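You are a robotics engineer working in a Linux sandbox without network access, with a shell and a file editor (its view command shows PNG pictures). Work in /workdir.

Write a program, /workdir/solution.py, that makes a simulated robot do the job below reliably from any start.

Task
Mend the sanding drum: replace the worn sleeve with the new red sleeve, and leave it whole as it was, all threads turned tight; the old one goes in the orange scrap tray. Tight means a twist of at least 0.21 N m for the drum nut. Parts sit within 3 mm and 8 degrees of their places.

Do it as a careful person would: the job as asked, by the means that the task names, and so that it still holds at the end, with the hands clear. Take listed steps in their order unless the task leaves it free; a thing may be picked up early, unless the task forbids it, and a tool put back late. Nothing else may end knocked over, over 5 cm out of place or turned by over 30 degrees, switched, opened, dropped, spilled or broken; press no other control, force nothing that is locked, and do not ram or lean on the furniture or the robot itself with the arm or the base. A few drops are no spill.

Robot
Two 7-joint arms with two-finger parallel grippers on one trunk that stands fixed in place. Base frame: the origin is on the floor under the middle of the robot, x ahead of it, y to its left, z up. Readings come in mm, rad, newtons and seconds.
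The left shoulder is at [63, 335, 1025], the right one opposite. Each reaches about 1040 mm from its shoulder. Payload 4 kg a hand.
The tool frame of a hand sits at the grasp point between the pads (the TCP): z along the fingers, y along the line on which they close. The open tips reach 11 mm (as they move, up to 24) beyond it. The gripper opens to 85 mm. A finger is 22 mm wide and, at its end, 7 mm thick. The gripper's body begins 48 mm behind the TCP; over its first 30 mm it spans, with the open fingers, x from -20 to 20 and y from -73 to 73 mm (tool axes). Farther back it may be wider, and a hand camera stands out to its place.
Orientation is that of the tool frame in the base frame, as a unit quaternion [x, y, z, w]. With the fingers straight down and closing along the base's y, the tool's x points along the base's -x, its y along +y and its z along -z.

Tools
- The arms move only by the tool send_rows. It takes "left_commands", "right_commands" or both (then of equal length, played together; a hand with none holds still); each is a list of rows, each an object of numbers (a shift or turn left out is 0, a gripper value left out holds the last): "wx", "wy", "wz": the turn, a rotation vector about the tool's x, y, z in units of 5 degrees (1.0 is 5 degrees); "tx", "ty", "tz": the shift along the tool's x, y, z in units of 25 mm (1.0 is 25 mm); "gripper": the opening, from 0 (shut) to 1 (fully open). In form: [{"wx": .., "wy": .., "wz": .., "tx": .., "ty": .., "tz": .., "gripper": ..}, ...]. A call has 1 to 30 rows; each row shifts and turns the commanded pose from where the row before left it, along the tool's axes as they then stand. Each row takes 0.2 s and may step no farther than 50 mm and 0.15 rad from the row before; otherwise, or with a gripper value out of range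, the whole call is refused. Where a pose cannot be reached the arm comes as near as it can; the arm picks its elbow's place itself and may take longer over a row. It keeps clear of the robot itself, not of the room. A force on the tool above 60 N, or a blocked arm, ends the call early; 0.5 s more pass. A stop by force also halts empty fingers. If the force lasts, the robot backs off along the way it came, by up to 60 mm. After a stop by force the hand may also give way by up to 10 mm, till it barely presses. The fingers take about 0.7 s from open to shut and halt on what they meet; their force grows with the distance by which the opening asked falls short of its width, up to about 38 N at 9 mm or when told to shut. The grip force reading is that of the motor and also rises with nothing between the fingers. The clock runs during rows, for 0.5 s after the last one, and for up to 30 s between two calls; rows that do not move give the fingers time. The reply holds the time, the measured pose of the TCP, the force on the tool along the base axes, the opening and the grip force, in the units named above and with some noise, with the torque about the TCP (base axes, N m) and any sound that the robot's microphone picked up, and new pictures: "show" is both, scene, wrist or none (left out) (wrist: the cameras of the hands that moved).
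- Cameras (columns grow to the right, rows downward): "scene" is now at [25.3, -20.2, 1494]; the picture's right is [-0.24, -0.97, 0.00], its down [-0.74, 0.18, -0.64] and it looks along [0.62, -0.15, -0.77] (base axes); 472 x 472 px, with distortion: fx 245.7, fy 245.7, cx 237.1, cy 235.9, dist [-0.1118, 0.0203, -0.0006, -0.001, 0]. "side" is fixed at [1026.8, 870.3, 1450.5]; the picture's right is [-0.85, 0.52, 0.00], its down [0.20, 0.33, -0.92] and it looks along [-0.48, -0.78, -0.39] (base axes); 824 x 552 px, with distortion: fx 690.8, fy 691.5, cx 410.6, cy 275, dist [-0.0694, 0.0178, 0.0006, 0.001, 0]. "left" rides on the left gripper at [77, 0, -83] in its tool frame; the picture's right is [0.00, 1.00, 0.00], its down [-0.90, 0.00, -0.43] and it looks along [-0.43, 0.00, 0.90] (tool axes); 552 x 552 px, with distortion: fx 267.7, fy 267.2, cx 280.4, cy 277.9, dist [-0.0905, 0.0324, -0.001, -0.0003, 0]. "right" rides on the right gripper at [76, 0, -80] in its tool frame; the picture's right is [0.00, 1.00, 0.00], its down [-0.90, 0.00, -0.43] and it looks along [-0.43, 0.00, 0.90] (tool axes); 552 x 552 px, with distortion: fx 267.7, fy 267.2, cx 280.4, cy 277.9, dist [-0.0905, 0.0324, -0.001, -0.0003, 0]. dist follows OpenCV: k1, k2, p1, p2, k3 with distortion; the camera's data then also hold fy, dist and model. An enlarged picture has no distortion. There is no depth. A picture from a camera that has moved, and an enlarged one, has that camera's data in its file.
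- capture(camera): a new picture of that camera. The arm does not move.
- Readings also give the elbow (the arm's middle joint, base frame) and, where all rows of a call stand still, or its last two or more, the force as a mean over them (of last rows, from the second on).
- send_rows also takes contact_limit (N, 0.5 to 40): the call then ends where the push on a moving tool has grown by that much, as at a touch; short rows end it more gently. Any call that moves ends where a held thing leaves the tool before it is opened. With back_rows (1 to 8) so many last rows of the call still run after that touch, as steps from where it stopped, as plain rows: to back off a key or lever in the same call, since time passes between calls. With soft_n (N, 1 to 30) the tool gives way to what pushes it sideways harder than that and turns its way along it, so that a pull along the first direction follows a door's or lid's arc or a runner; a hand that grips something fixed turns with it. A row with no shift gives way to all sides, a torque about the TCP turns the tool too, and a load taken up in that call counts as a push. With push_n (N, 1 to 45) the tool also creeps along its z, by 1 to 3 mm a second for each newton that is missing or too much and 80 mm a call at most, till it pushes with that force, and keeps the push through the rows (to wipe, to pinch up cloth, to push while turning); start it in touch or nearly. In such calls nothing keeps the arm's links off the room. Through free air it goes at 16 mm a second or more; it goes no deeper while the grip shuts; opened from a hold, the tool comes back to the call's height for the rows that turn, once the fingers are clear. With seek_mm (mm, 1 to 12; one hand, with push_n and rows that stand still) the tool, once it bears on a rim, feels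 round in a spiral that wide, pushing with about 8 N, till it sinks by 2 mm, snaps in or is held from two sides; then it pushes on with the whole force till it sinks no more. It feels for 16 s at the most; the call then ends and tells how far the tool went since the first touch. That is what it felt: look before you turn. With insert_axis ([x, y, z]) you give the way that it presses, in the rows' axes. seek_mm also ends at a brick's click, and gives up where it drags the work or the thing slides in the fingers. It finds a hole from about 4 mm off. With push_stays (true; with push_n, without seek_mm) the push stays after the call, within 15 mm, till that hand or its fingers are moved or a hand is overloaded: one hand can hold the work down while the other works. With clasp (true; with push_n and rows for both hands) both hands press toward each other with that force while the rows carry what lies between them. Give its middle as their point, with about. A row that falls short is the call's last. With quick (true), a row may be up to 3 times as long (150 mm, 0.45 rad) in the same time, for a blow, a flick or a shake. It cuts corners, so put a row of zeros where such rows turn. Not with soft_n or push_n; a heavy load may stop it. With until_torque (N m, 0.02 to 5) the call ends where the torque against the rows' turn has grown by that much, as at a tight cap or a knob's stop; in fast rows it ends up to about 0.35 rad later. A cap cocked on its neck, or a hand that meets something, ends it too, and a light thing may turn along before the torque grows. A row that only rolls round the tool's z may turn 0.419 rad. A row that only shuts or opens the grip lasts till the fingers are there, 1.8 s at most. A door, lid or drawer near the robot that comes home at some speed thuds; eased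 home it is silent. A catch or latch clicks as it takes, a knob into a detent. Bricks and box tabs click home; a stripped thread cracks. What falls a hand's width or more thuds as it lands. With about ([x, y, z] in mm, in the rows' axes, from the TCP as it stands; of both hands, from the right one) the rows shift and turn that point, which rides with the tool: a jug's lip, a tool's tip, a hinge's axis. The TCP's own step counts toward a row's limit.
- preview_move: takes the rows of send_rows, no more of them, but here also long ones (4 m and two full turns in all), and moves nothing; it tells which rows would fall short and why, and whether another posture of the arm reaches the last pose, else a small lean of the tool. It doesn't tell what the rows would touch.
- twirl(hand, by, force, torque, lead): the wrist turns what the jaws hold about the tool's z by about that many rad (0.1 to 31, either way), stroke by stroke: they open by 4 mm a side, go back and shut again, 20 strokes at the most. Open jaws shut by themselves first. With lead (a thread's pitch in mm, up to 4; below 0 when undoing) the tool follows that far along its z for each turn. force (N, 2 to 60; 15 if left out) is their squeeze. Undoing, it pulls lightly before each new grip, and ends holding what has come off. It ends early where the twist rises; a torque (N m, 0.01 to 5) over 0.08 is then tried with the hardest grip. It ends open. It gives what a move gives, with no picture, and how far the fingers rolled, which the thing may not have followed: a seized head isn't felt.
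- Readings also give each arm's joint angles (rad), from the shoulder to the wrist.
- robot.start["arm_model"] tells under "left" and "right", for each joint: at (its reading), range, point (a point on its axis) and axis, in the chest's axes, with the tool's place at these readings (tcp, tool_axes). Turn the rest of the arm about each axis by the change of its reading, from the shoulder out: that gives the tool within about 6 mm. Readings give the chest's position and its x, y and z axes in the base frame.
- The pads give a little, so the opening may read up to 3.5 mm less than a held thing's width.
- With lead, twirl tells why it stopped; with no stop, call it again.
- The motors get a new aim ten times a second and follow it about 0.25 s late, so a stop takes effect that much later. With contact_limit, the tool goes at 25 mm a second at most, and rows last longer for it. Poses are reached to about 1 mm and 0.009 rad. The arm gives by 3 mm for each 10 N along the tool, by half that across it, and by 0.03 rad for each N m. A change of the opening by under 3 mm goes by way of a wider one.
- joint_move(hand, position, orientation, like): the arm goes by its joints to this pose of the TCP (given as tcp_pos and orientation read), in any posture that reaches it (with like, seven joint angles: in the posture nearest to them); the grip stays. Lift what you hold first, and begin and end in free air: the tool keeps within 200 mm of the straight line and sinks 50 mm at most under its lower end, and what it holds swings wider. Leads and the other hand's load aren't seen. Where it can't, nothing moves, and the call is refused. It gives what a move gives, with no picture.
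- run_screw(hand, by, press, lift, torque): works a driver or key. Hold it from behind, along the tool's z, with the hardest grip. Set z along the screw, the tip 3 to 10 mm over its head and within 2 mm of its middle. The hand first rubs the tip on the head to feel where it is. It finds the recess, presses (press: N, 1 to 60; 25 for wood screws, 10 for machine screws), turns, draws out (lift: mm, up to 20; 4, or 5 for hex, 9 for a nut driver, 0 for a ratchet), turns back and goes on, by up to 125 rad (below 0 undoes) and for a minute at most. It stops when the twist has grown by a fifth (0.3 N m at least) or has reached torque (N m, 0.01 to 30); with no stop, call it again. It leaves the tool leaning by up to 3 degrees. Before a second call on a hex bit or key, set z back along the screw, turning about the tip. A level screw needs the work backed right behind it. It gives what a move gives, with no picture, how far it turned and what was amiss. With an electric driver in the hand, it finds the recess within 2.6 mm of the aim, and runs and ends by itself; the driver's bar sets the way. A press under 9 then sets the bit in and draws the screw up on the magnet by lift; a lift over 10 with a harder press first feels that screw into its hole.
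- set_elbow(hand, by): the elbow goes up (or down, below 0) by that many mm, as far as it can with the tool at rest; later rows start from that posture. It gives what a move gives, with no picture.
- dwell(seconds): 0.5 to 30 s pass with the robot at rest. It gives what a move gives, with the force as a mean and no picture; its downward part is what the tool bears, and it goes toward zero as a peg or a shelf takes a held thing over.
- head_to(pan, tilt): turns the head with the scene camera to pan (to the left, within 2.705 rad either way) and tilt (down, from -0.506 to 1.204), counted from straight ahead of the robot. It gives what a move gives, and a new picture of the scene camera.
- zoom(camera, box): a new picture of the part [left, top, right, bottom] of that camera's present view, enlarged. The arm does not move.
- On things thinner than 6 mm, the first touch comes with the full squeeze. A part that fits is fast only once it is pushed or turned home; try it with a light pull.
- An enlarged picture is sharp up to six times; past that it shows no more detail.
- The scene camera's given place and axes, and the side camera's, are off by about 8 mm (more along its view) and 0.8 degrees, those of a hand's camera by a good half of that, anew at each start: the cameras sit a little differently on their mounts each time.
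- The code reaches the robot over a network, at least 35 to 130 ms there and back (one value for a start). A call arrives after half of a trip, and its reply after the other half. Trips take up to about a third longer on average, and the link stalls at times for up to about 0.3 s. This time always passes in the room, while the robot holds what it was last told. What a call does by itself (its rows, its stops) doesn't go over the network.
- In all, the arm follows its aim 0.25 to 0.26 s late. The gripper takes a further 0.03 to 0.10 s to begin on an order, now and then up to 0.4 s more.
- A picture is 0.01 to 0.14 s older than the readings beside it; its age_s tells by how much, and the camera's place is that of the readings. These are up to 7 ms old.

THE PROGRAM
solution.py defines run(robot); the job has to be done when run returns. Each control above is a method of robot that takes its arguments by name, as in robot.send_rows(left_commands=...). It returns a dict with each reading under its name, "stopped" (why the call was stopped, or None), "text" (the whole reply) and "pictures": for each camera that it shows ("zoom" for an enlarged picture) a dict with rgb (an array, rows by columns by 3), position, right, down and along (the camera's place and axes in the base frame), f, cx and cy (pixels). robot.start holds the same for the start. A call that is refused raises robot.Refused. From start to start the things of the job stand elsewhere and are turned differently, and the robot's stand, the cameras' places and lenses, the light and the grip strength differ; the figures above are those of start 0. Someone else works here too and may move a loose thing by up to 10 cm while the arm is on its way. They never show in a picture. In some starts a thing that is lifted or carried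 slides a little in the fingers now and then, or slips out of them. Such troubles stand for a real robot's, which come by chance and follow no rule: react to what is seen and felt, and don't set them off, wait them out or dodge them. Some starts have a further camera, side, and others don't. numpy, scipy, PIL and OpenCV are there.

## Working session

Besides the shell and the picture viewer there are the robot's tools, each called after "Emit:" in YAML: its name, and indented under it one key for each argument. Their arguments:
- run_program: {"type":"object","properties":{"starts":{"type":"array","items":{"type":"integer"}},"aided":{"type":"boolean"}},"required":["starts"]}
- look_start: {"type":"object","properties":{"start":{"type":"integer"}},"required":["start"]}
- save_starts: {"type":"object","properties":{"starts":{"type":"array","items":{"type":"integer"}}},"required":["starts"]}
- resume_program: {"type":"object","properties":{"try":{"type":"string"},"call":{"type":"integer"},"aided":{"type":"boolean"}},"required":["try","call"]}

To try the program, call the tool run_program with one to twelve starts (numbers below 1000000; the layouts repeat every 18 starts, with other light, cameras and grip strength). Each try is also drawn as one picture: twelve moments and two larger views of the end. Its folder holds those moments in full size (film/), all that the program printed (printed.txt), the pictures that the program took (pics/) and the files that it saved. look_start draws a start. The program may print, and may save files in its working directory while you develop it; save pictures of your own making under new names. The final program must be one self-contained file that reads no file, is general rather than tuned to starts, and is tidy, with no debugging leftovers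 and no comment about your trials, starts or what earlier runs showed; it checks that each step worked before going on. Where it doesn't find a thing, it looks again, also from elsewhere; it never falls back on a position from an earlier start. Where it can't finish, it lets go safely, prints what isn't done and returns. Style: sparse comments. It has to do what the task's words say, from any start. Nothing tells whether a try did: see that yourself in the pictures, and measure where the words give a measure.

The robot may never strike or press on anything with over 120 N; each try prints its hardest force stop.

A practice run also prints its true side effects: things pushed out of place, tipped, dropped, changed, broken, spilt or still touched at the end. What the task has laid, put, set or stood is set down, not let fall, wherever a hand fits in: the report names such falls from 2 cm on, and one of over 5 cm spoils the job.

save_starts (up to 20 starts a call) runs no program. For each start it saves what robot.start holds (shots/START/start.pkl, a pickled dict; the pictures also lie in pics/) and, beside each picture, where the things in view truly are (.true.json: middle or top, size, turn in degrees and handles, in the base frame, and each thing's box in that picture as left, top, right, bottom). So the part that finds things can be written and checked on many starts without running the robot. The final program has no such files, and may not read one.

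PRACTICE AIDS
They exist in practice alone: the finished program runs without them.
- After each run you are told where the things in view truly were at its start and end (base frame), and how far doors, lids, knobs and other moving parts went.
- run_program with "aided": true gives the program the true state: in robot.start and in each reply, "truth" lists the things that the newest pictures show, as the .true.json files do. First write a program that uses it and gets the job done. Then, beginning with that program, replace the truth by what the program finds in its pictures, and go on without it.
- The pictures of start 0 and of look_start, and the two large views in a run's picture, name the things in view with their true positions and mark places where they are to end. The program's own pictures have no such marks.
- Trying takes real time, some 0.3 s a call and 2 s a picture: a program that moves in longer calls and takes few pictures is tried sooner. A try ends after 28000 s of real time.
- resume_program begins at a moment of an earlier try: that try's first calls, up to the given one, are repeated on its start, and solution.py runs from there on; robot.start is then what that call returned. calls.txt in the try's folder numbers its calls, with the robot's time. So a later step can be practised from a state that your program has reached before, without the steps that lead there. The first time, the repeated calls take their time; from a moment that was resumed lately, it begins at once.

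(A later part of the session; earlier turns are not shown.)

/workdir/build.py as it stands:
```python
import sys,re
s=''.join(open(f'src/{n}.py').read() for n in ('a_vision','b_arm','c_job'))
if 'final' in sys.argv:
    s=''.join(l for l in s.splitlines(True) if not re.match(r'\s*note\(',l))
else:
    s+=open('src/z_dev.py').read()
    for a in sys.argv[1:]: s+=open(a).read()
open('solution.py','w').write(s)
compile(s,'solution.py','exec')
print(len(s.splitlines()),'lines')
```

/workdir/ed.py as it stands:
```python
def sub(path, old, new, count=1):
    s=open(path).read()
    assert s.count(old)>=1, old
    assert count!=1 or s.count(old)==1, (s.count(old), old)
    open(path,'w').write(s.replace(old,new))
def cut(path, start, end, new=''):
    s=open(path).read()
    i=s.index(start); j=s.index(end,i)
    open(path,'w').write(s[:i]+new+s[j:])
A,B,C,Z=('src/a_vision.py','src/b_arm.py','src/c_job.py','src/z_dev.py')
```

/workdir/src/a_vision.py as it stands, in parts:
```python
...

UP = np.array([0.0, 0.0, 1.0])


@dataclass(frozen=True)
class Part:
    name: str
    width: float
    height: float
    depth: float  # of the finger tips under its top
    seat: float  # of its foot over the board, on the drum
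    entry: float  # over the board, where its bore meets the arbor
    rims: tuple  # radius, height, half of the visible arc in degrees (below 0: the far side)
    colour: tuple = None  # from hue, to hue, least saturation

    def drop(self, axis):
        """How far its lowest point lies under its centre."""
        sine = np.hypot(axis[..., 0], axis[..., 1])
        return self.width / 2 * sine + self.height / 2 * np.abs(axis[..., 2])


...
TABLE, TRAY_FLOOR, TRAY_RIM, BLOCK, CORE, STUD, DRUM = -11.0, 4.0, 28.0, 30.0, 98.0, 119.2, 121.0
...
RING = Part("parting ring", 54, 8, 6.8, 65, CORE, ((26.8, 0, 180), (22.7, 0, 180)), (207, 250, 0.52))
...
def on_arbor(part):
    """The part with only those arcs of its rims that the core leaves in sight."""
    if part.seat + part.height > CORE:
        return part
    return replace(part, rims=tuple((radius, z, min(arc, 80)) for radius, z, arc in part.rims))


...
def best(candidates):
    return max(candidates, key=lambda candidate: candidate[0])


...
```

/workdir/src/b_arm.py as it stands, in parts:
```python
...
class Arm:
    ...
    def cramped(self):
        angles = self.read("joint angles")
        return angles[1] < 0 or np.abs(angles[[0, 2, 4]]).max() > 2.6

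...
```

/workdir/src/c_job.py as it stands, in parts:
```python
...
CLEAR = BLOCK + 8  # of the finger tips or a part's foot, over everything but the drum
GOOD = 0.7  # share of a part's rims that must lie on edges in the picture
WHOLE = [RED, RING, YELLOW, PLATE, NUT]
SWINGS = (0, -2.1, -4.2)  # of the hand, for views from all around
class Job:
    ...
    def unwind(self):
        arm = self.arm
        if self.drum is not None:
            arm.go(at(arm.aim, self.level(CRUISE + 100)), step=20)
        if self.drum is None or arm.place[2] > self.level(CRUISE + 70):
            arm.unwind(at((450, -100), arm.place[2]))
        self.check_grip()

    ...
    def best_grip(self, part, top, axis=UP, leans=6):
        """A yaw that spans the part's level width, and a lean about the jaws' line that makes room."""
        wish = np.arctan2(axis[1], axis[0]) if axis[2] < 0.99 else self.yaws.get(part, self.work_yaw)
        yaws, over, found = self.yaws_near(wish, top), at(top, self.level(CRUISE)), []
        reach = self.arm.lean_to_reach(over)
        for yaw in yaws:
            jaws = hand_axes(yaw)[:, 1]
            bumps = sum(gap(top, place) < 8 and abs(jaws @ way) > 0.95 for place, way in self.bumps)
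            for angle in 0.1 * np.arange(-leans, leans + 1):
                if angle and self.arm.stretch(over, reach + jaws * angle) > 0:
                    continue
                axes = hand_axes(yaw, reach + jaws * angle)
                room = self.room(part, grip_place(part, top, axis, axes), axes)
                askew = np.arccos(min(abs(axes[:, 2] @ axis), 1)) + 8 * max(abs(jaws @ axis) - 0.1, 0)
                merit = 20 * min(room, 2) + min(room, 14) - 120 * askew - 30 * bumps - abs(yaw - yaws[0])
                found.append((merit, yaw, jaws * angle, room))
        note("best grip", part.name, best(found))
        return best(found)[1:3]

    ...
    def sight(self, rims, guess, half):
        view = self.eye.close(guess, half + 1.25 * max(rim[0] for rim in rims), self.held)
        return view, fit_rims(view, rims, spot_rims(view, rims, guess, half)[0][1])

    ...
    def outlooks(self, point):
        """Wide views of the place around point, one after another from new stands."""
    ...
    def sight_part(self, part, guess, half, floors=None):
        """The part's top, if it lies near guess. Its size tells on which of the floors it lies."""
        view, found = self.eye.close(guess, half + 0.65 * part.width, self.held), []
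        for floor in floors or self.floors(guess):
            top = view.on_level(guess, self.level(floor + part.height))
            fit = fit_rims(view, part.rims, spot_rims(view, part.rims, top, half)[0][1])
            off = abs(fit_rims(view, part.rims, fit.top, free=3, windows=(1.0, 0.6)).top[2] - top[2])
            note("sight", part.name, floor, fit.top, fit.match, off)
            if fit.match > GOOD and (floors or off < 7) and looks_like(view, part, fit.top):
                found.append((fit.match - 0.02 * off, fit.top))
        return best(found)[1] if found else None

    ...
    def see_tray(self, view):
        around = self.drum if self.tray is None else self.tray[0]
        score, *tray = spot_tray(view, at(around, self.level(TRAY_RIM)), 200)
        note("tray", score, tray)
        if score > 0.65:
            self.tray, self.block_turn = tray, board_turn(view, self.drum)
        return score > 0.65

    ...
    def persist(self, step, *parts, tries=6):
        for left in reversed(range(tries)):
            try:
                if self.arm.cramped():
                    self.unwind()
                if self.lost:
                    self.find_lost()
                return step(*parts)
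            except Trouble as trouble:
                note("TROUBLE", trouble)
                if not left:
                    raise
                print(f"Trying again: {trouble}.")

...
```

```bash
cd /workdir && grep -l "tray" runs/02[12]*/log.txt | head -30 | while read f; do echo -n "$f: "; grep ">> tray" $f | sed -E 's/.*array\(\[ *([-0-9.]+), *([-0-9.]+).*/\1,\2/' | cut -d. -f1,2 | tr '\n' ' ' | cut -c1-150; echo; done
```

```text
runs/021_start106/log.txt: 604.55,-175 608.55,-177 600.55,-185 

runs/021_start111/log.txt: 639.99,-210 643.99,-212 637.99,-218 

runs/021_start37/log.txt: 712.61,-139 

runs/021_start38/log.txt: 604.42,-31 608.42,-35 604.42,-37 

runs/021_start39/log.txt: 641.81,-210 641.81,-212 631.81,-220 

runs/021_start40/log.txt: [34 70s] >> tray 0.846 [array([ 745 [160 304s] >> tray 0.985 [array([ 749 [316 612s] >> tray 0.907 [array([ 743 

runs/021_start41/log.txt: 604.51,-174 608.51,-176 598.51,-182 

runs/021_start42/log.txt: 642.07,-139 644.07,-141 642.07,-141 

runs/021_start44/log.txt: 571.34,1 573.34,-0 

runs/021_start45/log.txt: 675.16,-175 677.16,-177 673.16,-181 

runs/021_start47/log.txt: 405.13,-153 405.13,-155 393.13,-155 

runs/021_start48/log.txt: 606.68,-175 608.68,-177 604.68,-181 

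runs/022_start199/log.txt: 712.61,-139 714.61,-141 708.61,-145 

runs/022_start200/log.txt: 604.55,-32 608.55,-36 604.55,-38 

runs/022_start201/log.txt: 639.87,-208 641.87,-212 639.87,-214 

runs/022_start202/log.txt: 743.85,-102 749.85,-106 741.85,-110 

runs/022_start203/log.txt: 604.59,-175 608.59,-177 602.59,-177 

runs/022_start204/log.txt: 642.12,-140 644.12,-142 642.12,-144 

runs/022_start205/log.txt: 452.83,-104 454.83,-106 450.83,-106 

runs/022_start206/log.txt: 569.11,1 573.11,-0 571.11,-2 

runs/022_start207/log.txt: 674.92,-175 678.92,-177 674.92,-177 

runs/022_start208/log.txt: 677.13,-104 679.13,-106 675.13,-108 

runs/022_start209/log.txt: 405.06,-156 407.06,-156 399.06,-156 

runs/022_start210/log.txt: 604.65,-173 608.65,-177 604.65,-179 
```

```bash
cd /workdir && python - <<'E'
from ed import *
sub(C,'''        for left in reversed(range(tries)):
            try:
                if self.arm.cramped():
                    self.unwind()
                if self.lost:''','''        for attempt in range(1, tries + 1):
            try:
                if self.arm.cramped():
                    self.unwind()
                if attempt > 1 and self.tray:
                    self.see_tray(next(self.outlooks(self.tray[0])))
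                if self.lost:''')
sub(C,'''                if not left:
                    raise''','''                if attempt == tries:
                    raise''')
sub(A,'''    colour: tuple = None  # from hue, to hue, least saturation
''','''    colour: tuple = None  # from hue, to hue, least saturation
    good: float = GOOD
''')
sub(A,'''UP = np.array([0.0, 0.0, 1.0])
''','''UP = np.array([0.0, 0.0, 1.0])
GOOD = 0.7  # share of a part's rims that must lie on edges in the picture
''')
sub(C,'''GOOD = 0.7  # share of a part's rims that must lie on edges in the picture
''','')
sub(A,'''    """The part with only those arcs of its rims that the core leaves in sight."""
    if part.seat + part.height > CORE:
        return part
    return replace(part, rims=tuple((radius, z, min(arc, 80)) for radius, z, arc in part.rims))''',
'''    """The part with only those arcs of its rims that the core leaves in sight; they must fit well."""
    if part.seat + part.height > CORE:
        return part
    arcs = tuple((radius, z, min(arc, 80)) for radius, z, arc in part.rims)
    return replace(part, rims=arcs, good=0.9 if part is RING else GOOD)''')
sub(C,'''            if fit.match > GOOD and (floors or off < 7)''','''            if fit.match > part.good and (floors or off < 7)''')
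E
python build.py; grep -n "room" src/c_job.py
```

```text
1479 lines
83:    def room(self, part, places, axes):
97:        """A yaw that spans the part's level width, and a lean about the jaws' line that makes room."""
108:                room = self.room(part, grip_place(part, top, axis, axes), axes)
110:                merit = 20 * min(room, 2) + min(room, 14) - 120 * askew - 30 * bumps - abs(yaw - yaws[0])
111:                found.append((merit, yaw, jaws * angle, room))
356:        """A bare place on the board that spares room for more parts, with the hand's yaw there."""
368:        rooms = np.array([self.room(part, places, hand_axes(yaw, self.righting(yaw))) for yaw in yaws])
369:        merit = 2.5 * np.minimum(rooms, 14) - 3 * np.abs(yaws - yaws[0])[:, None]
375:        wide = spots[(rooms.max(0) > 4) & (bare[tuple(cells.T)] > RING.width / 2 + 4)]
380:        merit[rooms < 3] = -np.inf
382:        note("spot", part.name, merit.max(), spots[where], yaws[which], rooms[which, where])
```

```bash
cd /workdir && python - <<'E'
from ed import *
sub(C,"found.append((merit, yaw, jaws * angle, room))","found.append((merit, yaw, jaws * angle))")
sub(C,"return best(found)[1:3]","return best(found)[1:]")
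E
python build.py; cat summ.py
```

```text
1479 lines
import sys,re
for run in sys.argv[1:]:
    log=open(run+'/log.txt').read()
    g=lambda p:re.findall(p,log)
    print(run[5:],'| tw',[(a,b[-10:],c) for a,b,c in g(r'>> twirl (\S+) (.*) (\S+)\n')],'| insp',[(a,re.findall(r'\(([\d.]{1,4})',b)) for a,b in g(r'>> inspect \[.*?\] (\S+) (.*)')],
      '| sits',''.join('n' if 'None None' in s else 'y' for s in g(r'>> sits (.*)')),'| over',[a for a in g(r'>> over (\S+)') if a!='0'],
      '| seat',[float(z) for z in g(r'>> seated .*? \[\s*\S+\s+\S+\s+(\S+?)\s*\]') if abs(float(z))>1.2],'| down',[float(z) for z in g(r'>> set down .*? \[\s*\S+\s+\S+\s+(\S+?)\s*\]') if abs(float(z))>1.5],
      '| minmatch',min([float(m) for m in g(r'>> arbor \[.*?\] (\S+)')] or [0]),g(r'\[(\d+) \d+s\] >> TROUBLE (.{0,50})'))
```

Emit:
run_program:
  starts: [211,212,213,214,215,216,217,218,219,220,221,222]

```text
start 211: the program ran to its end; ended at 623 s after 339 calls; force stops 0; side effects: none; picture: runs/025_start211/film.png
truly, at the start (base frame, mm): new red sleeve middle [379.0, 140.0, 823.0], turned 63.0 degrees; blue parting ring middle [405.0, -20.0, 879.0], turned 90.0 degrees; yellow sleeve middle [405.0, -20.0, 896.0], turned 90.0 degrees; pressure plate middle [405.0, -20.0, 913.0], turned 90.0 degrees; drum nut middle [405.0, -20.0, 924.0], turned 90.0 degrees; worn sleeve middle [405.0, -20.0, 862.0], turned 90.0 degrees; scrap top [405.0, -155.0, 814.0], turned 90.0 degrees; drum arbor middle [405.0, -20.0, 870.0], turned 90.0 degrees; orange scrap tray middle [405.0, -155.0, 824.0], turned 90.0 degrees; drum repair board middle [375.0, -20.0, 819.0], turned 90.0 degrees; hilt button middle [601.0, -65.0, 839.0], slid to -0.0 (shut 0.0, open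 2.0); prop hilt middle [603.0, -116.0, 818.0], turned 93.0 degrees; wooden mallet middle [790.0, 110.0, 829.0], turned 176.0 degrees; paste wax tin lid middle [710.0, -90.0, 830.0], turned 90.0 degrees; paste wax tin middle [710.0, -90.0, 816.0], turned 90.0 degrees
truly, at the end (base frame, mm): new red sleeve middle [407.0, -20.0, 862.0], turned 81.0 degrees; blue parting ring middle [407.0, -21.0, 879.0], turned 95.0 degrees; yellow sleeve middle [407.0, -21.0, 896.0], turned 93.0 degrees; pressure plate middle [407.0, -22.0, 912.0], turned 91.0 degrees; drum nut middle [407.0, -21.0, 923.0], turned -78.0 degrees; worn sleeve middle [405.0, -155.0, 827.0], turned 17.0 degrees; scrap top [404.0, -155.0, 814.0], turned 89.0 degrees; drum arbor middle [407.0, -21.0, 870.0], turned 83.0 degrees; drum repair board middle [377.0, -20.0, 819.0], turned 89.0 degrees; orange scrap tray middle [404.0, -155.0, 824.0], turned 89.0 degrees; hilt button middle [601.0, -65.0, 839.0], slid to -0.0 (shut 0.0, open 2.0); prop hilt middle [603.0, -116.0, 818.0], turned 93.0 degrees; paste wax tin lid middle [710.0, -90.0, 830.0], turned 90.0 degrees; paste wax tin middle [710.0, -90.0, 816.0], turned 90.0 degrees; wooden mallet middle [790.0, 110.0, 829.0], turned 176.0 degrees
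truly, parts that move: hilt button slides from 0 (shut) to 2 (open) mm: -0 at the start, -0 to -0 on the way, -0 at the end; screw case catch turns from 0 (shut) to 80 (open) degrees: -0 at the start, -0 to -0 on the way, -0 at the end
Trying again: the drum nut is not where it was.
The drum is mended.
calls 339 time 622.7

start 212: the program ran to its end; ended at 563 s after 307 calls; force stops 0; side effects: none; picture: runs/025_start212/film.png
truly, at the start (base frame, mm): new red sleeve middle [397.0, 116.0, 823.0], turned 95.0 degrees; blue parting ring middle [455.0, 30.0, 879.0], turned 90.0 degrees; yellow sleeve middle [455.0, 30.0, 896.0], turned 90.0 degrees; pressure plate middle [455.0, 30.0, 913.0], turned 90.0 degrees; drum nut middle [455.0, 30.0, 924.0], turned 90.0 degrees; worn sleeve middle [455.0, 30.0, 862.0], turned 90.0 degrees; scrap top [455.0, -105.0, 814.0], turned 90.0 degrees; drum arbor middle [455.0, 30.0, 870.0], turned 90.0 degrees; orange scrap tray middle [455.0, -105.0, 824.0], turned 90.0 degrees; drum repair board middle [425.0, 30.0, 819.0], turned 90.0 degrees; hilt button middle [651.0, -15.0, 839.0], slid to -0.0 (shut 0.0, open 2.0); prop hilt middle [653.0, -66.0, 818.0], turned 93.0 degrees; wooden mallet middle [840.0, 160.0, 829.0], turned 176.0 degrees; paste wax tin lid middle [760.0, -40.0, 830.0], turned 90.0 degrees
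truly, at the end (base frame, mm): new red sleeve middle [455.0, 31.0, 862.0], turned 125.0 degrees; blue parting ring middle [455.0, 31.0, 879.0], turned 79.0 degrees; yellow sleeve middle [455.0, 30.0, 896.0], turned 77.0 degrees; pressure plate middle [455.0, 30.0, 912.0], turned 75.0 degrees; drum nut middle [455.0, 30.0, 923.0], turned 133.0 degrees; worn sleeve middle [453.0, -106.0, 827.0], turned 109.0 degrees; scrap top [453.0, -105.0, 814.0], turned 89.0 degrees; drum arbor middle [455.0, 30.0, 870.0], turned 83.0 degrees; drum repair board middle [425.0, 31.0, 819.0], turned 89.0 degrees; orange scrap tray middle [453.0, -105.0, 824.0], turned 89.0 degrees; hilt button middle [651.0, -15.0, 839.0], slid to -0.0 (shut 0.0, open 2.0); prop hilt middle [653.0, -66.0, 818.0], turned 93.0 degrees; paste wax tin lid middle [760.0, -40.0, 830.0], turned 90.0 degrees; paste wax tin middle [760.0, -40.0, 816.0], turned 90.0 degrees; wooden mallet middle [840.0, 160.0, 829.0], turned 176.0 degrees
truly, parts that move: hilt button slides from 0 (shut) to 2 (open) mm: -0 at the start, -0 to -0 on the way, -0 at the end
The drum is mended.
calls 307 time 562.7

start 213: the program ran to its end; ended at 679 s after 357 calls; force stops 0; side effects: none; picture: runs/025_start213/film.png
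truly, at the start (base frame, mm): new red sleeve middle [409.0, -101.0, 823.0], turned -59.0 degrees; blue parting ring middle [513.0, -81.0, 879.0], turned 135.0 degrees; yellow sleeve middle [513.0, -81.0, 896.0], turned 135.0 degrees; pressure plate middle [513.0, -81.0, 913.0], turned 135.0 degrees; drum nut middle [513.0, -81.0, 924.0], turned 135.0 degrees; worn sleeve middle [513.0, -81.0, 862.0], turned 135.0 degrees; scrap top [608.0, -177.0, 814.0], turned 135.0 degrees; drum arbor middle [513.0, -81.0, 870.0], turned 135.0 degrees; drum repair board middle [491.0, -103.0, 819.0], turned 135.0 degrees; hilt button middle [683.0, 25.0, 839.0], slid to -0.0 (shut 0.0, open 2.0); wooden mallet middle [693.0, 283.0, 829.0], turned -139.0 degrees; orange scrap tray middle [608.0, -177.0, 824.0], turned 135.0 degrees; prop hilt middle [721.0, -9.0, 818.0], turned 138.0 degrees; paste wax tin lid middle [778.0, 85.0, 830.0], turned 135.0 degrees
truly, at the end (base frame, mm): new red sleeve middle [514.0, -80.0, 862.0], turned -76.0 degrees; blue parting ring middle [514.0, -79.0, 879.0], turned 124.0 degrees; yellow sleeve middle [514.0, -79.0, 896.0], turned 122.0 degrees; pressure plate middle [512.0, -79.0, 912.0], turned 166.0 degrees; drum nut middle [513.0, -80.0, 923.0], turned 7.0 degrees; worn sleeve middle [608.0, -178.0, 827.0], turned 123.0 degrees; scrap top [606.0, -179.0, 814.0], turned 133.0 degrees; drum arbor middle [513.0, -80.0, 870.0], turned 127.0 degrees; drum repair board middle [491.0, -100.0, 819.0], turned 133.0 degrees; orange scrap tray middle [606.0, -179.0, 824.0], turned 133.0 degrees; hilt button middle [683.0, 25.0, 839.0], slid to -0.0 (shut 0.0, open 2.0); prop hilt middle [721.0, -9.0, 818.0], turned 138.0 degrees; paste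 wax tin lid middle [778.0, 85.0, 830.0], turned 135.0 degrees; wooden mallet middle [693.0, 283.0, 829.0], turned -139.0 degrees; paste wax tin middle [778.0, 85.0, 816.0], turned 135.0 degrees
truly, parts that move: hilt button slides from 0 (shut) to 2 (open) mm: -0 at the start, -0 to -0 on the way, -0 at the end
Trying again: the pressure plate left the fingers.
Trying again: the pressure plate does not go onto the arbor as it is held.
The drum is mended.
calls 357 time 679.3

start 214: the program ran to its end; ended at 626 s after 335 calls; force stops 0; side effects: none; picture: runs/025_start214/film.png
truly, at the start (base frame, mm): new red sleeve middle [447.0, -13.0, 823.0], turned -38.0 degrees; blue parting ring middle [513.0, -81.0, 879.0], turned 135.0 degrees; yellow sleeve middle [513.0, -81.0, 896.0], turned 135.0 degrees; pressure plate middle [513.0, -81.0, 913.0], turned 135.0 degrees; drum nut middle [513.0, -81.0, 924.0], turned 135.0 degrees; worn sleeve middle [513.0, -81.0, 862.0], turned 135.0 degrees; scrap top [608.0, -177.0, 814.0], turned 135.0 degrees; drum arbor middle [513.0, -81.0, 870.0], turned 135.0 degrees; drum repair board middle [491.0, -103.0, 819.0], turned 135.0 degrees; wooden mallet middle [693.0, 283.0, 829.0], turned -139.0 degrees; hilt button middle [683.0, 25.0, 839.0], slid to -0.0 (shut 0.0, open 2.0)
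truly, at the end (base frame, mm): new red sleeve middle [513.0, -79.0, 862.0], turned -36.0 degrees; blue parting ring middle [513.0, -79.0, 879.0], turned 124.0 degrees; yellow sleeve middle [512.0, -80.0, 896.0], turned 122.0 degrees; pressure plate middle [513.0, -81.0, 912.0], turned 120.0 degrees; drum nut middle [513.0, -80.0, 923.0], turned 10.0 degrees; worn sleeve middle [605.0, -177.0, 827.0], turned 122.0 degrees; scrap top [605.0, -179.0, 814.0], turned 133.0 degrees; drum arbor middle [513.0, -80.0, 870.0], turned 127.0 degrees; drum repair board middle [491.0, -100.0, 819.0], turned 133.0 degrees; orange scrap tray middle [605.0, -179.0, 824.0], turned 133.0 degrees; hilt button middle [683.0, 25.0, 839.0], slid to -0.0 (shut 0.0, open 2.0); prop hilt middle [721.0, -9.0, 818.0], turned 138.0 degrees; paste wax tin lid middle [778.0, 85.0, 830.0], turned 135.0 degrees; wooden mallet middle [693.0, 283.0, 829.0], turned -139.0 degrees; paste wax tin middle [778.0, 85.0, 816.0], turned 135.0 degrees
truly, parts that move: hilt button slides from 0 (shut) to 2 (open) mm: -0 at the start, -0 to -0 on the way, -0 at the end
Trying again: the parting ring is not where it was.
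The drum is mended.
calls 335 time 625.7

start 215: the program ran to its end; ended at 644 s after 338 calls; force stops 0; side effects: none; picture: runs/025_start215/film.png
truly, at the start (base frame, mm): new red sleeve middle [515.0, 93.0, 823.0], turned -8.0 degrees; blue parting ring middle [583.0, -11.0, 879.0], turned 135.0 degrees; yellow sleeve middle [583.0, -11.0, 896.0], turned 135.0 degrees; pressure plate middle [583.0, -11.0, 913.0], turned 135.0 degrees; drum nut middle [583.0, -11.0, 924.0], turned 135.0 degrees; worn sleeve middle [583.0, -11.0, 862.0], turned 135.0 degrees; scrap top [679.0, -106.0, 814.0], turned 135.0 degrees; drum arbor middle [583.0, -11.0, 870.0], turned 135.0 degrees; drum repair board middle [562.0, -32.0, 819.0], turned 135.0 degrees; wooden mallet middle [764.0, 354.0, 829.0], turned -139.0 degrees; hilt button middle [754.0, 96.0, 839.0], slid to -0.0 (shut 0.0, open 2.0)
truly, at the end (base frame, mm): new red sleeve middle [583.0, -11.0, 862.0], turned -21.0 degrees; blue parting ring middle [583.0, -10.0, 879.0], turned 140.0 degrees; yellow sleeve middle [583.0, -10.0, 896.0], turned 138.0 degrees; pressure plate middle [583.0, -11.0, 912.0], turned -87.0 degrees; drum nut middle [583.0, -11.0, 923.0], turned -8.0 degrees; worn sleeve middle [679.0, -108.0, 827.0], turned 111.0 degrees; scrap top [678.0, -107.0, 814.0], turned 135.0 degrees; drum arbor middle [583.0, -11.0, 870.0], turned 128.0 degrees; drum repair board middle [562.0, -32.0, 819.0], turned 135.0 degrees; orange scrap tray middle [678.0, -107.0, 824.0], turned 135.0 degrees; hilt button middle [754.0, 96.0, 839.0], slid to -0.0 (shut 0.0, open 2.0); prop hilt middle [792.0, 62.0, 818.0], turned 138.0 degrees; paste wax tin lid middle [849.0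, 156.0, 830.0], turned 135.0 degrees; wooden mallet middle [764.0, 354.0, 829.0], turned -139.0 degrees; paste wax tin middle [849.0, 156.0, 816.0], turned 135.0 degrees
truly, parts that move: hilt button slides from 0 (shut) to 2 (open) mm: -0 at the start, -0 to -0 on the way, -0 at the end
Trying again: the red sleeve is not where it was.
The drum is mended.
calls 338 time 643.8

start 216: the program ran to its end; ended at 733 s after 375 calls; force stops 0; side effects: none; picture: runs/025_start216/film.png
truly, at the start (base frame, mm): new red sleeve middle [426.0, 37.0, 823.0], turned -143.0 degrees; blue parting ring middle [583.0, -11.0, 879.0], turned 135.0 degrees; yellow sleeve middle [583.0, -11.0, 896.0], turned 135.0 degrees; pressure plate middle [583.0, -11.0, 913.0], turned 135.0 degrees; drum nut middle [583.0, -11.0, 924.0], turned 135.0 degrees; worn sleeve middle [583.0, -11.0, 862.0], turned 135.0 degrees; scrap top [679.0, -106.0, 814.0], turned 135.0 degrees; drum arbor middle [583.0, -11.0, 870.0], turned 135.0 degrees; drum repair board middle [562.0, -32.0, 819.0], turned 135.0 degrees; orange scrap tray middle [679.0, -106.0, 824.0], turned 135.0 degrees; hilt button middle [754.0, 96.0, 839.0], slid to -0.0 (shut 0.0, open 2.0); wooden mallet middle [764.0, 354.0, 829.0], turned -139.0 degrees
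truly, at the end (base frame, mm): new red sleeve middle [582.0, -9.0, 862.0], turned -141.0 degrees; blue parting ring middle [583.0, -10.0, 879.0], turned 140.0 degrees; yellow sleeve middle [583.0, -9.0, 896.0], turned 138.0 degrees; pressure plate middle [582.0, -10.0, 912.0], turned 136.0 degrees; drum nut middle [583.0, -10.0, 923.0], turned 7.0 degrees; worn sleeve middle [678.0, -107.0, 827.0], turned 109.0 degrees; scrap top [677.0, -107.0, 814.0], turned 134.0 degrees; drum arbor middle [583.0, -10.0, 870.0], turned 128.0 degrees; drum repair board middle [561.0, -31.0, 819.0], turned 134.0 degrees; orange scrap tray middle [677.0, -107.0, 824.0], turned 134.0 degrees; hilt button middle [754.0, 96.0, 839.0], slid to -0.0 (shut 0.0, open 2.0); prop hilt middle [792.0, 62.0, 818.0], turned 138.0 degrees; paste wax tin lid middle [849.0, 156.0, 830.0], turned 135.0 degrees; paste wax tin middle [849.0, 156.0, 816.0], turned 135.0 degrees; wooden mallet middle [764.0, 354.0, 829.0], turned -139.0 degrees
truly, parts that move: hilt button slides from 0 (shut) to 2 (open) mm: -0 at the start, -0 to -0 on the way, -0 at the end
Trying again: the drum nut is not where it was.
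Trying again: the drum nut is not where it was.
The drum is mended.
calls 375 time 732.9

start 217: the program ran to its end; ended at 647 s after 318 calls; force stops 0; side effects: none; picture: runs/025_start217/film.png
truly, at the start (base frame, mm): new red sleeve middle [530.0, -97.0, 823.0], turned 168.0 degrees; blue parting ring middle [619.0, -46.0, 879.0], turned 135.0 degrees; yellow sleeve middle [619.0, -46.0, 896.0], turned 135.0 degrees; pressure plate middle [619.0, -46.0, 913.0], turned 135.0 degrees; drum nut middle [619.0, -46.0, 924.0], turned 135.0 degrees; worn sleeve middle [619.0, -46.0, 862.0], turned 135.0 degrees; scrap top [714.0, -141.0, 814.0], turned 135.0 degrees; drum arbor middle [619.0, -46.0, 870.0], turned 135.0 degrees
truly, at the end (base frame, mm): new red sleeve middle [618.0, -46.0, 862.0], turned 109.0 degrees; blue parting ring middle [619.0, -46.0, 879.0], turned 140.0 degrees; yellow sleeve middle [618.0, -45.0, 896.0], turned 139.0 degrees; pressure plate middle [617.0, -46.0, 912.0], turned -88.0 degrees; drum nut middle [618.0, -46.0, 923.0], turned -7.0 degrees; worn sleeve middle [712.0, -142.0, 827.0], turned -145.0 degrees; scrap top [713.0, -142.0, 814.0], turned 135.0 degrees; drum arbor middle [618.0, -46.0, 870.0], turned 128.0 degrees; drum repair board middle [597.0, -67.0, 819.0], turned 134.0 degrees; orange scrap tray middle [713.0, -142.0, 824.0], turned 135.0 degrees; hilt button middle [789.0, 60.0, 839.0], slid to -0.0 (shut 0.0, open 2.0); prop hilt middle [827.0, 26.0, 818.0], turned 138.0 degrees; paste wax tin lid middle [884.0, 120.0, 830.0], turned 135.0 degrees; paste wax tin middle [884.0, 120.0, 816.0], turned 135.0 degrees; wooden mallet middle [799.0, 318.0, 829.0], turned -139.0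 degrees
truly, parts that move: hilt button slides from 0 (shut) to 2 (open) mm: -0 at the start, -0 to -0 on the way, -0 at the end
The drum is mended.
calls 318 time 647.1

start 218: the program ran to its end; ended at 632 s after 342 calls; force stops 0; side effects: none; picture: runs/025_start218/film.png
truly, at the start (base frame, mm): new red sleeve middle [448.0, 172.0, 823.0], turned 109.0 degrees; blue parting ring middle [513.0, 60.0, 879.0], turned 135.0 degrees; yellow sleeve middle [513.0, 60.0, 896.0], turned 135.0 degrees; pressure plate middle [513.0, 60.0, 913.0], turned 135.0 degrees; drum nut middle [513.0, 60.0, 924.0], turned 135.0 degrees; worn sleeve middle [513.0, 60.0, 862.0], turned 135.0 degrees; scrap top [608.0, -35.0, 814.0], turned 135.0 degrees; drum arbor middle [513.0, 60.0, 870.0], turned 135.0 degrees; orange scrap tray middle [608.0, -35.0, 824.0], turned 135.0 degrees; drum repair board middle [491.0, 39.0, 819.0], turned 135.0 degrees
truly, at the end (base frame, mm): new red sleeve middle [511.0, 60.0, 862.0], turned 130.0 degrees; blue parting ring middle [511.0, 60.0, 879.0], turned 124.0 degrees; yellow sleeve middle [511.0, 60.0, 896.0], turned 118.0 degrees; pressure plate middle [511.0, 60.0, 912.0], turned 119.0 degrees; drum nut middle [511.0, 60.0, 923.0], turned 152.0 degrees; worn sleeve middle [603.0, -37.0, 827.0], turned 148.0 degrees; scrap top [605.0, -38.0, 814.0], turned 134.0 degrees; drum arbor middle [511.0, 60.0, 870.0], turned 127.0 degrees; drum repair board middle [489.0, 39.0, 819.0], turned 134.0 degrees; orange scrap tray middle [605.0, -38.0, 824.0], turned 134.0 degrees; hilt button middle [683.0, 167.0, 839.0], slid to -0.0 (shut 0.0, open 2.0); prop hilt middle [721.0, 132.0, 818.0], turned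 138.0 degrees; paste wax tin lid middle [778.0, 226.0, 830.0], turned 135.0 degrees; wooden mallet middle [693.0, 424.0, 829.0], turned -139.0 degrees; paste wax tin middle [778.0, 226.0, 816.0], turned 135.0 degrees
truly, parts that move: hilt button slides from 0 (shut) to 2 (open) mm: -0 at the start, -0 to -0 on the way, -0 at the end
Trying again: the yellow sleeve left the fingers.
The drum is mended.
calls 342 time 631.7

start 219: the program ran to its end; ended at 589 s after 305 calls; force stops 0; side effects: none; picture: runs/025_start219/film.png
truly, at the start (base frame, mm): new red sleeve middle [449.0, -128.0, 823.0], turned 159.0 degrees; blue parting ring middle [548.0, -117.0, 879.0], turned 135.0 degrees; yellow sleeve middle [548.0, -117.0, 896.0], turned 135.0 degrees; pressure plate middle [548.0, -117.0, 913.0], turned 135.0 degrees; drum nut middle [548.0, -117.0, 924.0], turned 135.0 degrees; worn sleeve middle [548.0, -117.0, 862.0], turned 135.0 degrees; scrap top [643.0, -212.0, 814.0], turned 135.0 degrees; drum arbor middle [548.0, -117.0, 870.0], turned 135.0 degrees; orange scrap tray middle [643.0, -212.0, 824.0], turned 135.0 degrees; drum repair board middle [527.0, -138.0, 819.0], turned 135.0 degrees
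truly, at the end (base frame, mm): new red sleeve middle [548.0, -115.0, 862.0], turned 139.0 degrees; blue parting ring middle [548.0, -116.0, 879.0], turned 117.0 degrees; yellow sleeve middle [548.0, -116.0, 896.0], turned 115.0 degrees; pressure plate middle [548.0, -116.0, 912.0], turned 114.0 degrees; drum nut middle [548.0, -116.0, 923.0], turned 8.0 degrees; worn sleeve middle [634.0, -221.0, 827.0], turned 119.0 degrees; scrap top [634.0, -221.0, 814.0], turned 129.0 degrees; drum arbor middle [548.0, -116.0, 870.0], turned 121.0 degrees; drum repair board middle [524.0, -134.0, 819.0], turned 127.0 degrees; orange scrap tray middle [634.0, -221.0, 824.0], turned 129.0 degrees; hilt button middle [718.0, -10.0, 839.0], slid to -0.0 (shut 0.0, open 2.0); prop hilt middle [756.0, -44.0, 818.0], turned 138.0 degrees; paste wax tin lid middle [813.0, 49.0, 830.0], turned 135.0 degrees; wooden mallet middle [728.0, 247.0, 829.0], turned -139.0 degrees; paste wax tin middle [813.0, 49.0, 816.0], turned 135.0 degrees
truly, parts that move: hilt button slides from 0 (shut) to 2 (open) mm: -0 at the start, -0 to -0 on the way, -0 at the end
The drum is mended.
calls 305 time 588.6

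start 220: the program ran to its end; ended at 617 s after 313 calls; force stops 0; side effects: none; picture: runs/025_start220/film.png
truly, at the start (base frame, mm): new red sleeve middle [554.0, 69.0, 823.0], turned 164.0 degrees; blue parting ring middle [654.0, -11.0, 879.0], turned 135.0 degrees; yellow sleeve middle [654.0, -11.0, 896.0], turned 135.0 degrees; pressure plate middle [654.0, -11.0, 913.0], turned 135.0 degrees; drum nut middle [654.0, -11.0, 924.0], turned 135.0 degrees; worn sleeve middle [654.0, -11.0, 862.0], turned 135.0 degrees; scrap top [750.0, -106.0, 814.0], turned 135.0 degrees; drum arbor middle [654.0, -11.0, 870.0], turned 135.0 degrees; drum repair board middle [633.0, -32.0, 819.0], turned 135.0 degrees
truly, at the end (base frame, mm): new red sleeve middle [654.0, -9.0, 862.0], turned 168.0 degrees; blue parting ring middle [654.0, -10.0, 879.0], turned 130.0 degrees; yellow sleeve middle [654.0, -11.0, 896.0], turned 122.0 degrees; pressure plate middle [653.0, -10.0, 912.0], turned 125.0 degrees; drum nut middle [654.0, -10.0, 923.0], turned 175.0 degrees; worn sleeve middle [747.0, -108.0, 827.0], turned 136.0 degrees; scrap top [746.0, -109.0, 814.0], turned 133.0 degrees; drum arbor middle [654.0, -10.0, 870.0], turned 127.0 degrees; drum repair board middle [632.0, -30.0, 819.0], turned 132.0 degrees; orange scrap tray middle [746.0, -109.0, 824.0], turned 133.0 degrees; hilt button middle [824.0, 96.0, 839.0], slid to -0.0 (shut 0.0, open 2.0); prop hilt middle [862.0, 62.0, 818.0], turned 138.0 degrees; paste wax tin lid middle [919.0, 156.0, 830.0], turned 135.0 degrees; wooden mallet middle [834.0, 354.0, 829.0], turned -139.0 degrees; paste wax tin middle [919.0, 156.0, 816.0], turned 135.0 degrees
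truly, parts that move: hilt button slides from 0 (shut) to 2 (open) mm: -0 at the start, -0 to -0 on the way, -0 at the end
The drum is mended.
calls 313 time 616.5

start 221: the program ran to its end; ended at 617 s after 335 calls; force stops 0; side effects: none; picture: runs/025_start221/film.png
truly, at the start (base frame, mm): new red sleeve middle [370.0, 19.0, 823.0], turned -119.0 degrees; blue parting ring middle [513.0, -81.0, 879.0], turned 135.0 degrees; yellow sleeve middle [513.0, -81.0, 896.0], turned 135.0 degrees; pressure plate middle [513.0, -81.0, 913.0], turned 135.0 degrees; drum nut middle [513.0, -81.0, 924.0], turned 135.0 degrees; worn sleeve middle [513.0, -81.0, 862.0], turned 135.0 degrees; scrap top [608.0, -177.0, 814.0], turned 135.0 degrees; drum arbor middle [513.0, -81.0, 870.0], turned 135.0 degrees; drum repair board middle [491.0, -103.0, 819.0], turned 135.0 degrees; orange scrap tray middle [608.0, -177.0, 824.0], turned 135.0 degrees; hilt button middle [683.0, 25.0, 839.0], slid to -0.0 (shut 0.0, open 2.0); wooden mallet middle [693.0, 283.0, 829.0], turned -139.0 degrees; prop hilt middle [721.0, -9.0, 818.0], turned 138.0 degrees; paste wax tin lid middle [778.0, 85.0, 830.0], turned 135.0 degrees; paste wax tin middle [778.0, 85.0, 816.0], turned 135.0 degrees
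truly, at the end (base frame, mm): new red sleeve middle [513.0, -80.0, 862.0], turned -131.0 degrees; blue parting ring middle [513.0, -80.0, 879.0], turned 128.0 degrees; yellow sleeve middle [513.0, -80.0, 896.0], turned 126.0 degrees; pressure plate middle [513.0, -80.0, 912.0], turned 126.0 degrees; drum nut middle [513.0, -80.0, 923.0], turned 3.0 degrees; worn sleeve middle [609.0, -176.0, 827.0], turned 124.0 degrees; scrap top [608.0, -176.0, 814.0], turned 135.0 degrees; drum arbor middle [513.0, -80.0, 870.0], turned 128.0 degrees; drum repair board middle [491.0, -101.0, 819.0], turned 135.0 degrees; orange scrap tray middle [608.0, -176.0, 824.0], turned 135.0 degrees; hilt button middle [683.0, 25.0, 839.0], slid to -0.0 (shut 0.0, open 2.0); prop hilt middle [721.0, -9.0, 818.0], turned 138.0 degrees; paste wax tin lid middle [778.0, 85.0, 830.0], turned 135.0 degrees; wooden mallet middle [693.0, 283.0, 829.0], turned -139.0 degrees; paste wax tin middle [778.0, 85.0, 816.0], turned 135.0 degrees
truly, parts that move: hilt button slides from 0 (shut) to 2 (open) mm: -0 at the start, -0 to -0 on the way, -0 at the end
Trying again: the drum nut is not where it was.
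The drum is mended.
calls 335 time 617.2

start 222: the program ran to its end; ended at 592 s after 310 calls; force stops 0; side effects: none; picture: runs/025_start222/film.png
truly, at the start (base frame, mm): new red sleeve middle [441.0, -25.0, 823.0], turned -13.0 degrees; blue parting ring middle [548.0, -46.0, 879.0], turned 135.0 degrees; yellow sleeve middle [548.0, -46.0, 896.0], turned 135.0 degrees; pressure plate middle [548.0, -46.0, 913.0], turned 135.0 degrees; drum nut middle [548.0, -46.0, 924.0], turned 135.0 degrees; worn sleeve middle [548.0, -46.0, 862.0], turned 135.0 degrees; scrap top [643.0, -141.0, 814.0], turned 135.0 degrees; drum arbor middle [548.0, -46.0, 870.0], turned 135.0 degrees; drum repair board middle [527.0, -67.0, 819.0], turned 135.0 degrees
truly, at the end (base frame, mm): new red sleeve middle [548.0, -45.0, 862.0], turned -9.0 degrees; blue parting ring middle [548.0, -45.0, 879.0], turned 125.0 degrees; yellow sleeve middle [548.0, -46.0, 896.0], turned 124.0 degrees; pressure plate middle [548.0, -45.0, 912.0], turned 122.0 degrees; drum nut middle [548.0, -45.0, 923.0], turned 17.0 degrees; worn sleeve middle [642.0, -145.0, 827.0], turned 107.0 degrees; scrap top [642.0, -143.0, 814.0], turned 134.0 degrees; drum arbor middle [548.0, -45.0, 870.0], turned 128.0 degrees; drum repair board middle [526.0, -66.0, 819.0], turned 134.0 degrees; orange scrap tray middle [642.0, -143.0, 824.0], turned 134.0 degrees; hilt button middle [718.0, 60.0, 839.0], slid to -0.0 (shut 0.0, open 2.0); prop hilt middle [756.0, 26.0, 818.0], turned 138.0 degrees; paste wax tin lid middle [813.0, 120.0, 830.0], turned 135.0 degrees; wooden mallet middle [728.0, 318.0, 829.0], turned -139.0 degrees; paste wax tin middle [813.0, 120.0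, 816.0], turned 135.0 degrees
truly, parts that move: hilt button slides from 0 (shut) to 2 (open) mm: -0 at the start, -0 to -0 on the way, -0 at the end
The drum is mended.
calls 310 time 592.1
```

```bash
cd /workdir && mkdir -p keep/src_025 && cp src/*.py keep/src_025/ && ls runs/025_start219 | grep -v "^[pf][0-9]" ; python summ.py runs/025_start2* | cut -c1-420; grep -n "twirl\|last stroke" -B1 -A1 runs/025_start219/log.txt | cut -c1-250
```

```text
calls.txt
film
film.png
log.txt
pics
printed.txt
solution.py
025_start211 | tw [('0.304', ' asked for', '1.990')] | insp [('0.881', ['1.0', '1.0', '1.0'])] | sits  | over [] | seat [] | down [] | minmatch 0.884 [('251', 'the drum nut is not where it was')]
025_start212 | tw [('0.304', ' asked for', '3.089')] | insp [('0.916', ['1.0', '1.0', '1.0'])] | sits  | over [] | seat [] | down [] | minmatch 0.922 []
025_start213 | tw [('0.304', ' asked for', '3.176')] | insp [('0.834', ['1.0', '1.0', '1.0'])] | sits  | over [] | seat [] | down [] | minmatch 0.859 [('231', 'the pressure plate left the fingers'), ('268', 'the pressure plate does not go onto the arbor as i')]
025_start214 | tw [('0.304', ' asked for', '3.473')] | insp [('0.798', ['1.0', '0.96', '1.0'])] | sits  | over [] | seat [] | down [-2.02] | minmatch 0.842 [('189', 'the parting ring is not where it was')]
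025_start215 | tw [('0.304', ' asked for', '2.740')] | insp [('0.902', ['1.0', '1.0', '1.0'])] | sits  | over [] | seat [16.6, -3.8] | down [2.4] | minmatch 0.893 [('169', 'the red sleeve is not where it was')]
025_start216 | tw [('0.304', ' asked for', '3.281')] | insp [('0.867', ['1.0', '0.88', '1.0'])] | sits  | over [] | seat [] | down [] | minmatch 0.862 [('250', 'the drum nut is not where it was'), ('272', 'the drum nut is not where it was')]
025_start217 | tw [('0.304', ' asked for', '2.723')] | insp [('0.913', ['1.0', '1.0', '1.0'])] | sits  | over [] | seat [] | down [] | minmatch 0.897 []
025_start218 | tw [('0.304', ' asked for', '3.054')] | insp [('0.915', ['1.0', '1.0', '1.0'])] | sits  | over [] | seat [] | down [] | minmatch 0.942 [('122', 'the yellow sleeve left the fingers')]
025_start219 | tw [('0.304', ' asked for', '3.072')] | insp [('0.963', ['1.0', '1.0', '1.0'])] | sits  | over [] | seat [] | down [] | minmatch 0.917 []
025_start220 | tw [('0.304', ' asked for', '2.740')] | insp [('0.934', ['1.0', '1.0', '1.0'])] | sits  | over [] | seat [] | down [] | minmatch 0.924 []
025_start221 | tw [('0.304', ' asked for', '0.768')] | insp [('0.896', ['1.0', '0.96', '1.0'])] | sits  | over [] | seat [] | down [] | minmatch 0.902 [('246', 'the drum nut is not where it was')]
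025_start222 | tw [('0.304', ' asked for', '3.368')] | insp [('0.919', ['1.0', '1.0', '1.0'])] | sits  | over [] | seat [] | down [] | minmatch 0.937 []
409-[290 539s] send_rows 1r  [547.3, -117.4, 942.5] F[0.3, 0.5, -0.2] M[0.0, 0.03, 0.03] w38.6 g0.0 q7 -0.602  
410:[291 570s] twirl 0r {'hand': 'right', 'by': 4.0, 'force': 60, 'torque': 0.3045, 'lead': 1.25} [548.1, -117.2, 944.3] F[0.1, 0.3, -0.1] M[-0.02, -0.02, -0.02] w44.3 g0.2 q7 -0.501 the twist at the wrist rose to the torque asked for 
411:[291 570s] >> twirl 0.304 the twist at the wrist rose to the torque asked for 3.072
412-[292 571s] send_rows 1r  [548.1, -117.2, 944.3] F[0.4, 0.7, -0.7] M[0.0, -0.03, -0.01] w39.7 g0.0 q7 -0.501  
--
417-[296 576s] send_rows 4r  [547.4, -115.2, 941.9] F[1.8, 0.4, -0.5] M[-0.23, -0.21, 0.16] w29.6 g43.0 q7 -0.691  
418:[296 576s] >> last stroke [-0.23 -0.21  0.16]
419-[297 577s] send_rows 1r  [548.0, -116.5, 943.0] F[0.3, 0.6, 0.7] M[-0.01, 0.03, 0.03] w44.9 g0.0 q7 -0.696  
```

```bash
cd /workdir && cat x_tight.py x_tight2.py; for r in runs/02[125]_*; do echo -n "$r "; grep -h "last stroke" $r/log.txt | sed 's/.*last stroke//' | tr '\n' ' '; grep -h "twirl {" $r/log.txt | sed -E 's/.* M(\[[^]]*\]).*/\1/' | tr '\n' ' '; grep -h " g[0-9.]* " -o $r/log.txt | sort -k1.3 -n | tail -1; done
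```

```text
def _rel(job):
    r = job.robot.zoom(camera="right", box=[180, 180, 380, 380])
    T = {t["name"]: t for t in r["truth"]}
    g = lambda n: T[n]["yaw"] if n in T else np.nan
    return wrapped(np.radians(g("drum nut") - g("drum arbor"))) * 57.296, g("drum arbor"), g("drum repair board")


def _tighten(self):
    arm = self.arm
    out = [("seat", _rel(self))]
    low, high = arm.yaw_range(0.2)
    def own(angle, spin):
        self.regrip_nut(high)
        s = arm.roll(high - angle, spin=spin)
        m = [arm.read("moment")[2]]
        arm.send([{}] * 3); m.append(arm.read("moment")[2])
        out.append((f"own {angle} {spin}", _rel(self), m, s, float(arm.read("grip_force"))))
    own(1.2, 0.1); own(2.4, 0.41); own(2.4, 0.41); own(1.2, 0.1); own(4.8, 0.41)
    for torque in (0.3, 0.4):
        arm.fingers(NUT.width + 9)
        arm.roll(np.mean(arm.yaw_range(0)))
        arm.home_in(self.grip_place(NUT, self.nut_top()), 1.0, 1)
        arm.reply = self.robot.twirl(hand=arm.side, by=4.0, force=60, torque=float(torque), lead=PITCH)
        arm.take_over()
        out.append((f"twirl {torque}", _rel(self), arm.reply["stopped"], arm.reply.get("fingers rolled")))
    for o in out:
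        note("TIGHT", *o)
    self.tight = True


Job.tighten = _tighten
_start_nut = Job.start_nut


def _start(self):
    if NUT in self.loose:
        shift = (self.drum[0] * 7.3) % 4 - 2
        self.yaws[NUT] = self.yaws.get(NUT, self.work_yaw) - 2.2 + shift
        note("PHASE", shift - 2.2)
    _start_nut(self)


Job.start_nut = _start


def _rel(job):
    r = job.robot.zoom(camera="right", box=[180, 180, 380, 380])
    T = {t["name"]: t for t in r["truth"]}
    g = lambda n: T[n]["yaw"] if n in T else np.nan
    return [round(wrapped(np.radians(g("drum nut") - g("drum arbor"))) * 57.296), g("drum arbor"), g("drum repair board")]


def _mend(self):
    arm = self.arm
    self.clear_other_hand(); self.measure_drum(); self.find_arbor(0, arm.yaw)
    low, high = arm.yaw_range(0.2)
    arm.roll(low)
    self.move(self.nut_top() + UP * (tip_reach(NUT.width) + 12), width=NUT.width + 14, rest=2)
    self.close_on(NUT, self.nut_top())
    def profile(step, n):
        out = []
        for _ in range(n):
            arm.roll(arm.yaw + step); m = arm.read("moment")[2]
            r = _rel(self)
            out.append(f"{r[0]}/{r[1]:.0f}:{m:.2f}")
        note("TIGHT profile", " ".join(out))
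    note("TIGHT start", _rel(self), arm.read("grip_force"))
    profile(0.14, 20)
    self.regrip_nut(high)
    profile(-0.14, 26)
    def loosen():
        low, high = arm.yaw_range(0.2)
        self.regrip_nut(low); arm.roll(low + 3.6)
        self.regrip_nut(high); self.stroke(low, 0.14); self.nut_rise = 0
        return _rel(self)
    def tw(torque):
        arm.fingers(NUT.width + 9)
        arm.roll(max(arm.yaw, np.mean(arm.yaw_range(0))))
        arm.home_in(self.grip_place(NUT, self.nut_top()), 1.0, 1)
        arm.reply = self.robot.twirl(hand=arm.side, by=4.0, force=60, torque=float(torque), lead=PITCH)
        arm.take_over()
        return torque, _rel(self), (arm.reply["stopped"] or "-")[-20:], arm.reply.get("fingers rolled")
    def own(angle, spin, **k):
        high = arm.yaw_range(0.2)[1]
        self.regrip_nut(high)
        s = arm.roll(high - angle, spin=spin, **k)
        m = float(arm.read("moment")[2]); f = float(arm.read("ft_force")[2])
        arm.fingers(NUT.width + 9)
        return "own", angle, spin, k, _rel(self), m, f, (s or "-")[:18]
    note("TIGHT", loosen(), tw(0.25), tw(0.3), tw(0.357))
    note("TIGHT", loosen(), tw(0.357), tw(0.304))
    note("TIGHT", loosen(), own(2.8, 0.41), tw(0.3))
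    note("TIGHT", loosen(), own(2.8, 0.1), tw(0.3))
    note("TIGHT", loosen(), own(2.8, 0.1, until_torque=0.26), own(1.5, 0.1, until_torque=0.3), own(1.5, 0.1, until_torque=0.34))
    note("TIGHT", loosen(), own(2.8, 0.2, push_n=6), tw(0.3))


Job.mend = _mend
runs/021_start106  [-0.06 -0.17  0.1 ]  g42.5 
runs/021_start111  [-0.08 -0.14  0.16]  g42.5 
runs/021_start37  g38.4 
runs/021_start38  [0.02 0.3  0.11]  g40.3 
runs/021_start39  [0.17 0.43 0.22]  g35.5 
runs/021_start40  [0.   0.23 0.1 ]  g33.5 
runs/021_start41  [ 0.14 -0.15  0.07]  g33.4 
runs/021_start42  [-0.14 -0.16  0.08]  g43.5 
runs/021_start44  g33.6 
runs/021_start45  [0.13 0.09 0.1 ]  g44.4 
runs/021_start47  [0.17 0.4  0.28]  g41.5 
runs/021_start48  [0.07 0.   0.09]  g41.5 
runs/022_start199  [0.11 0.16 0.21]  g38.6 
runs/022_start200  [-0.08 -0.05  0.14]  g35.5 
runs/022_start201  [0.11 0.   0.17]  g38.4 
runs/022_start202  [-0.03  0.01  0.13]  g37.5 
runs/022_start203  [0.11 0.29 0.13]  g38.7 
runs/022_start204  [0.04 0.1  0.17]  g34.3 
runs/022_start205  [0.06 0.53 0.23]  g38.4 
runs/022_start206  [-0.06 -0.02  0.1 ]  g35.8 
runs/022_start207  [-0.17 -0.15  0.21]  g44.4 
runs/022_start208  [0.02 0.21 0.2 ]  g41.3 
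runs/022_start209  [-0.17 -0.33  0.12]  g33.7 
runs/022_start210  [-0.02 -0.15  0.23]  g45.7 
runs/025_start211  [-0.14 -0.27  0.2 ]  g35.7 
runs/025_start212  [0.07 0.3  0.18]  g43.6 
runs/025_start213  [0.01 0.03 0.14]  g38.3 
runs/025_start214  [0.17 0.09 0.14]  g39.5 
runs/025_start215  [-0.13 -0.14  0.26]  g34.3 
runs/025_start216  [-0.12 -0.02  0.12]  g41.4 
runs/025_start217  [-0.1  -0.18  0.15]  g42.7 
runs/025_start218  [-0.25 -0.51  0.2 ]  g40.5 
runs/025_start219  [-0.23 -0.21  0.16]  g43.3 
runs/025_start220  [ 0.05 -0.08  0.17]  g35.6 
runs/025_start221  [ 0.07 -0.18  0.13]  g43.6 
runs/025_start222  [-0.1   0.04  0.19]  g39.4 
```

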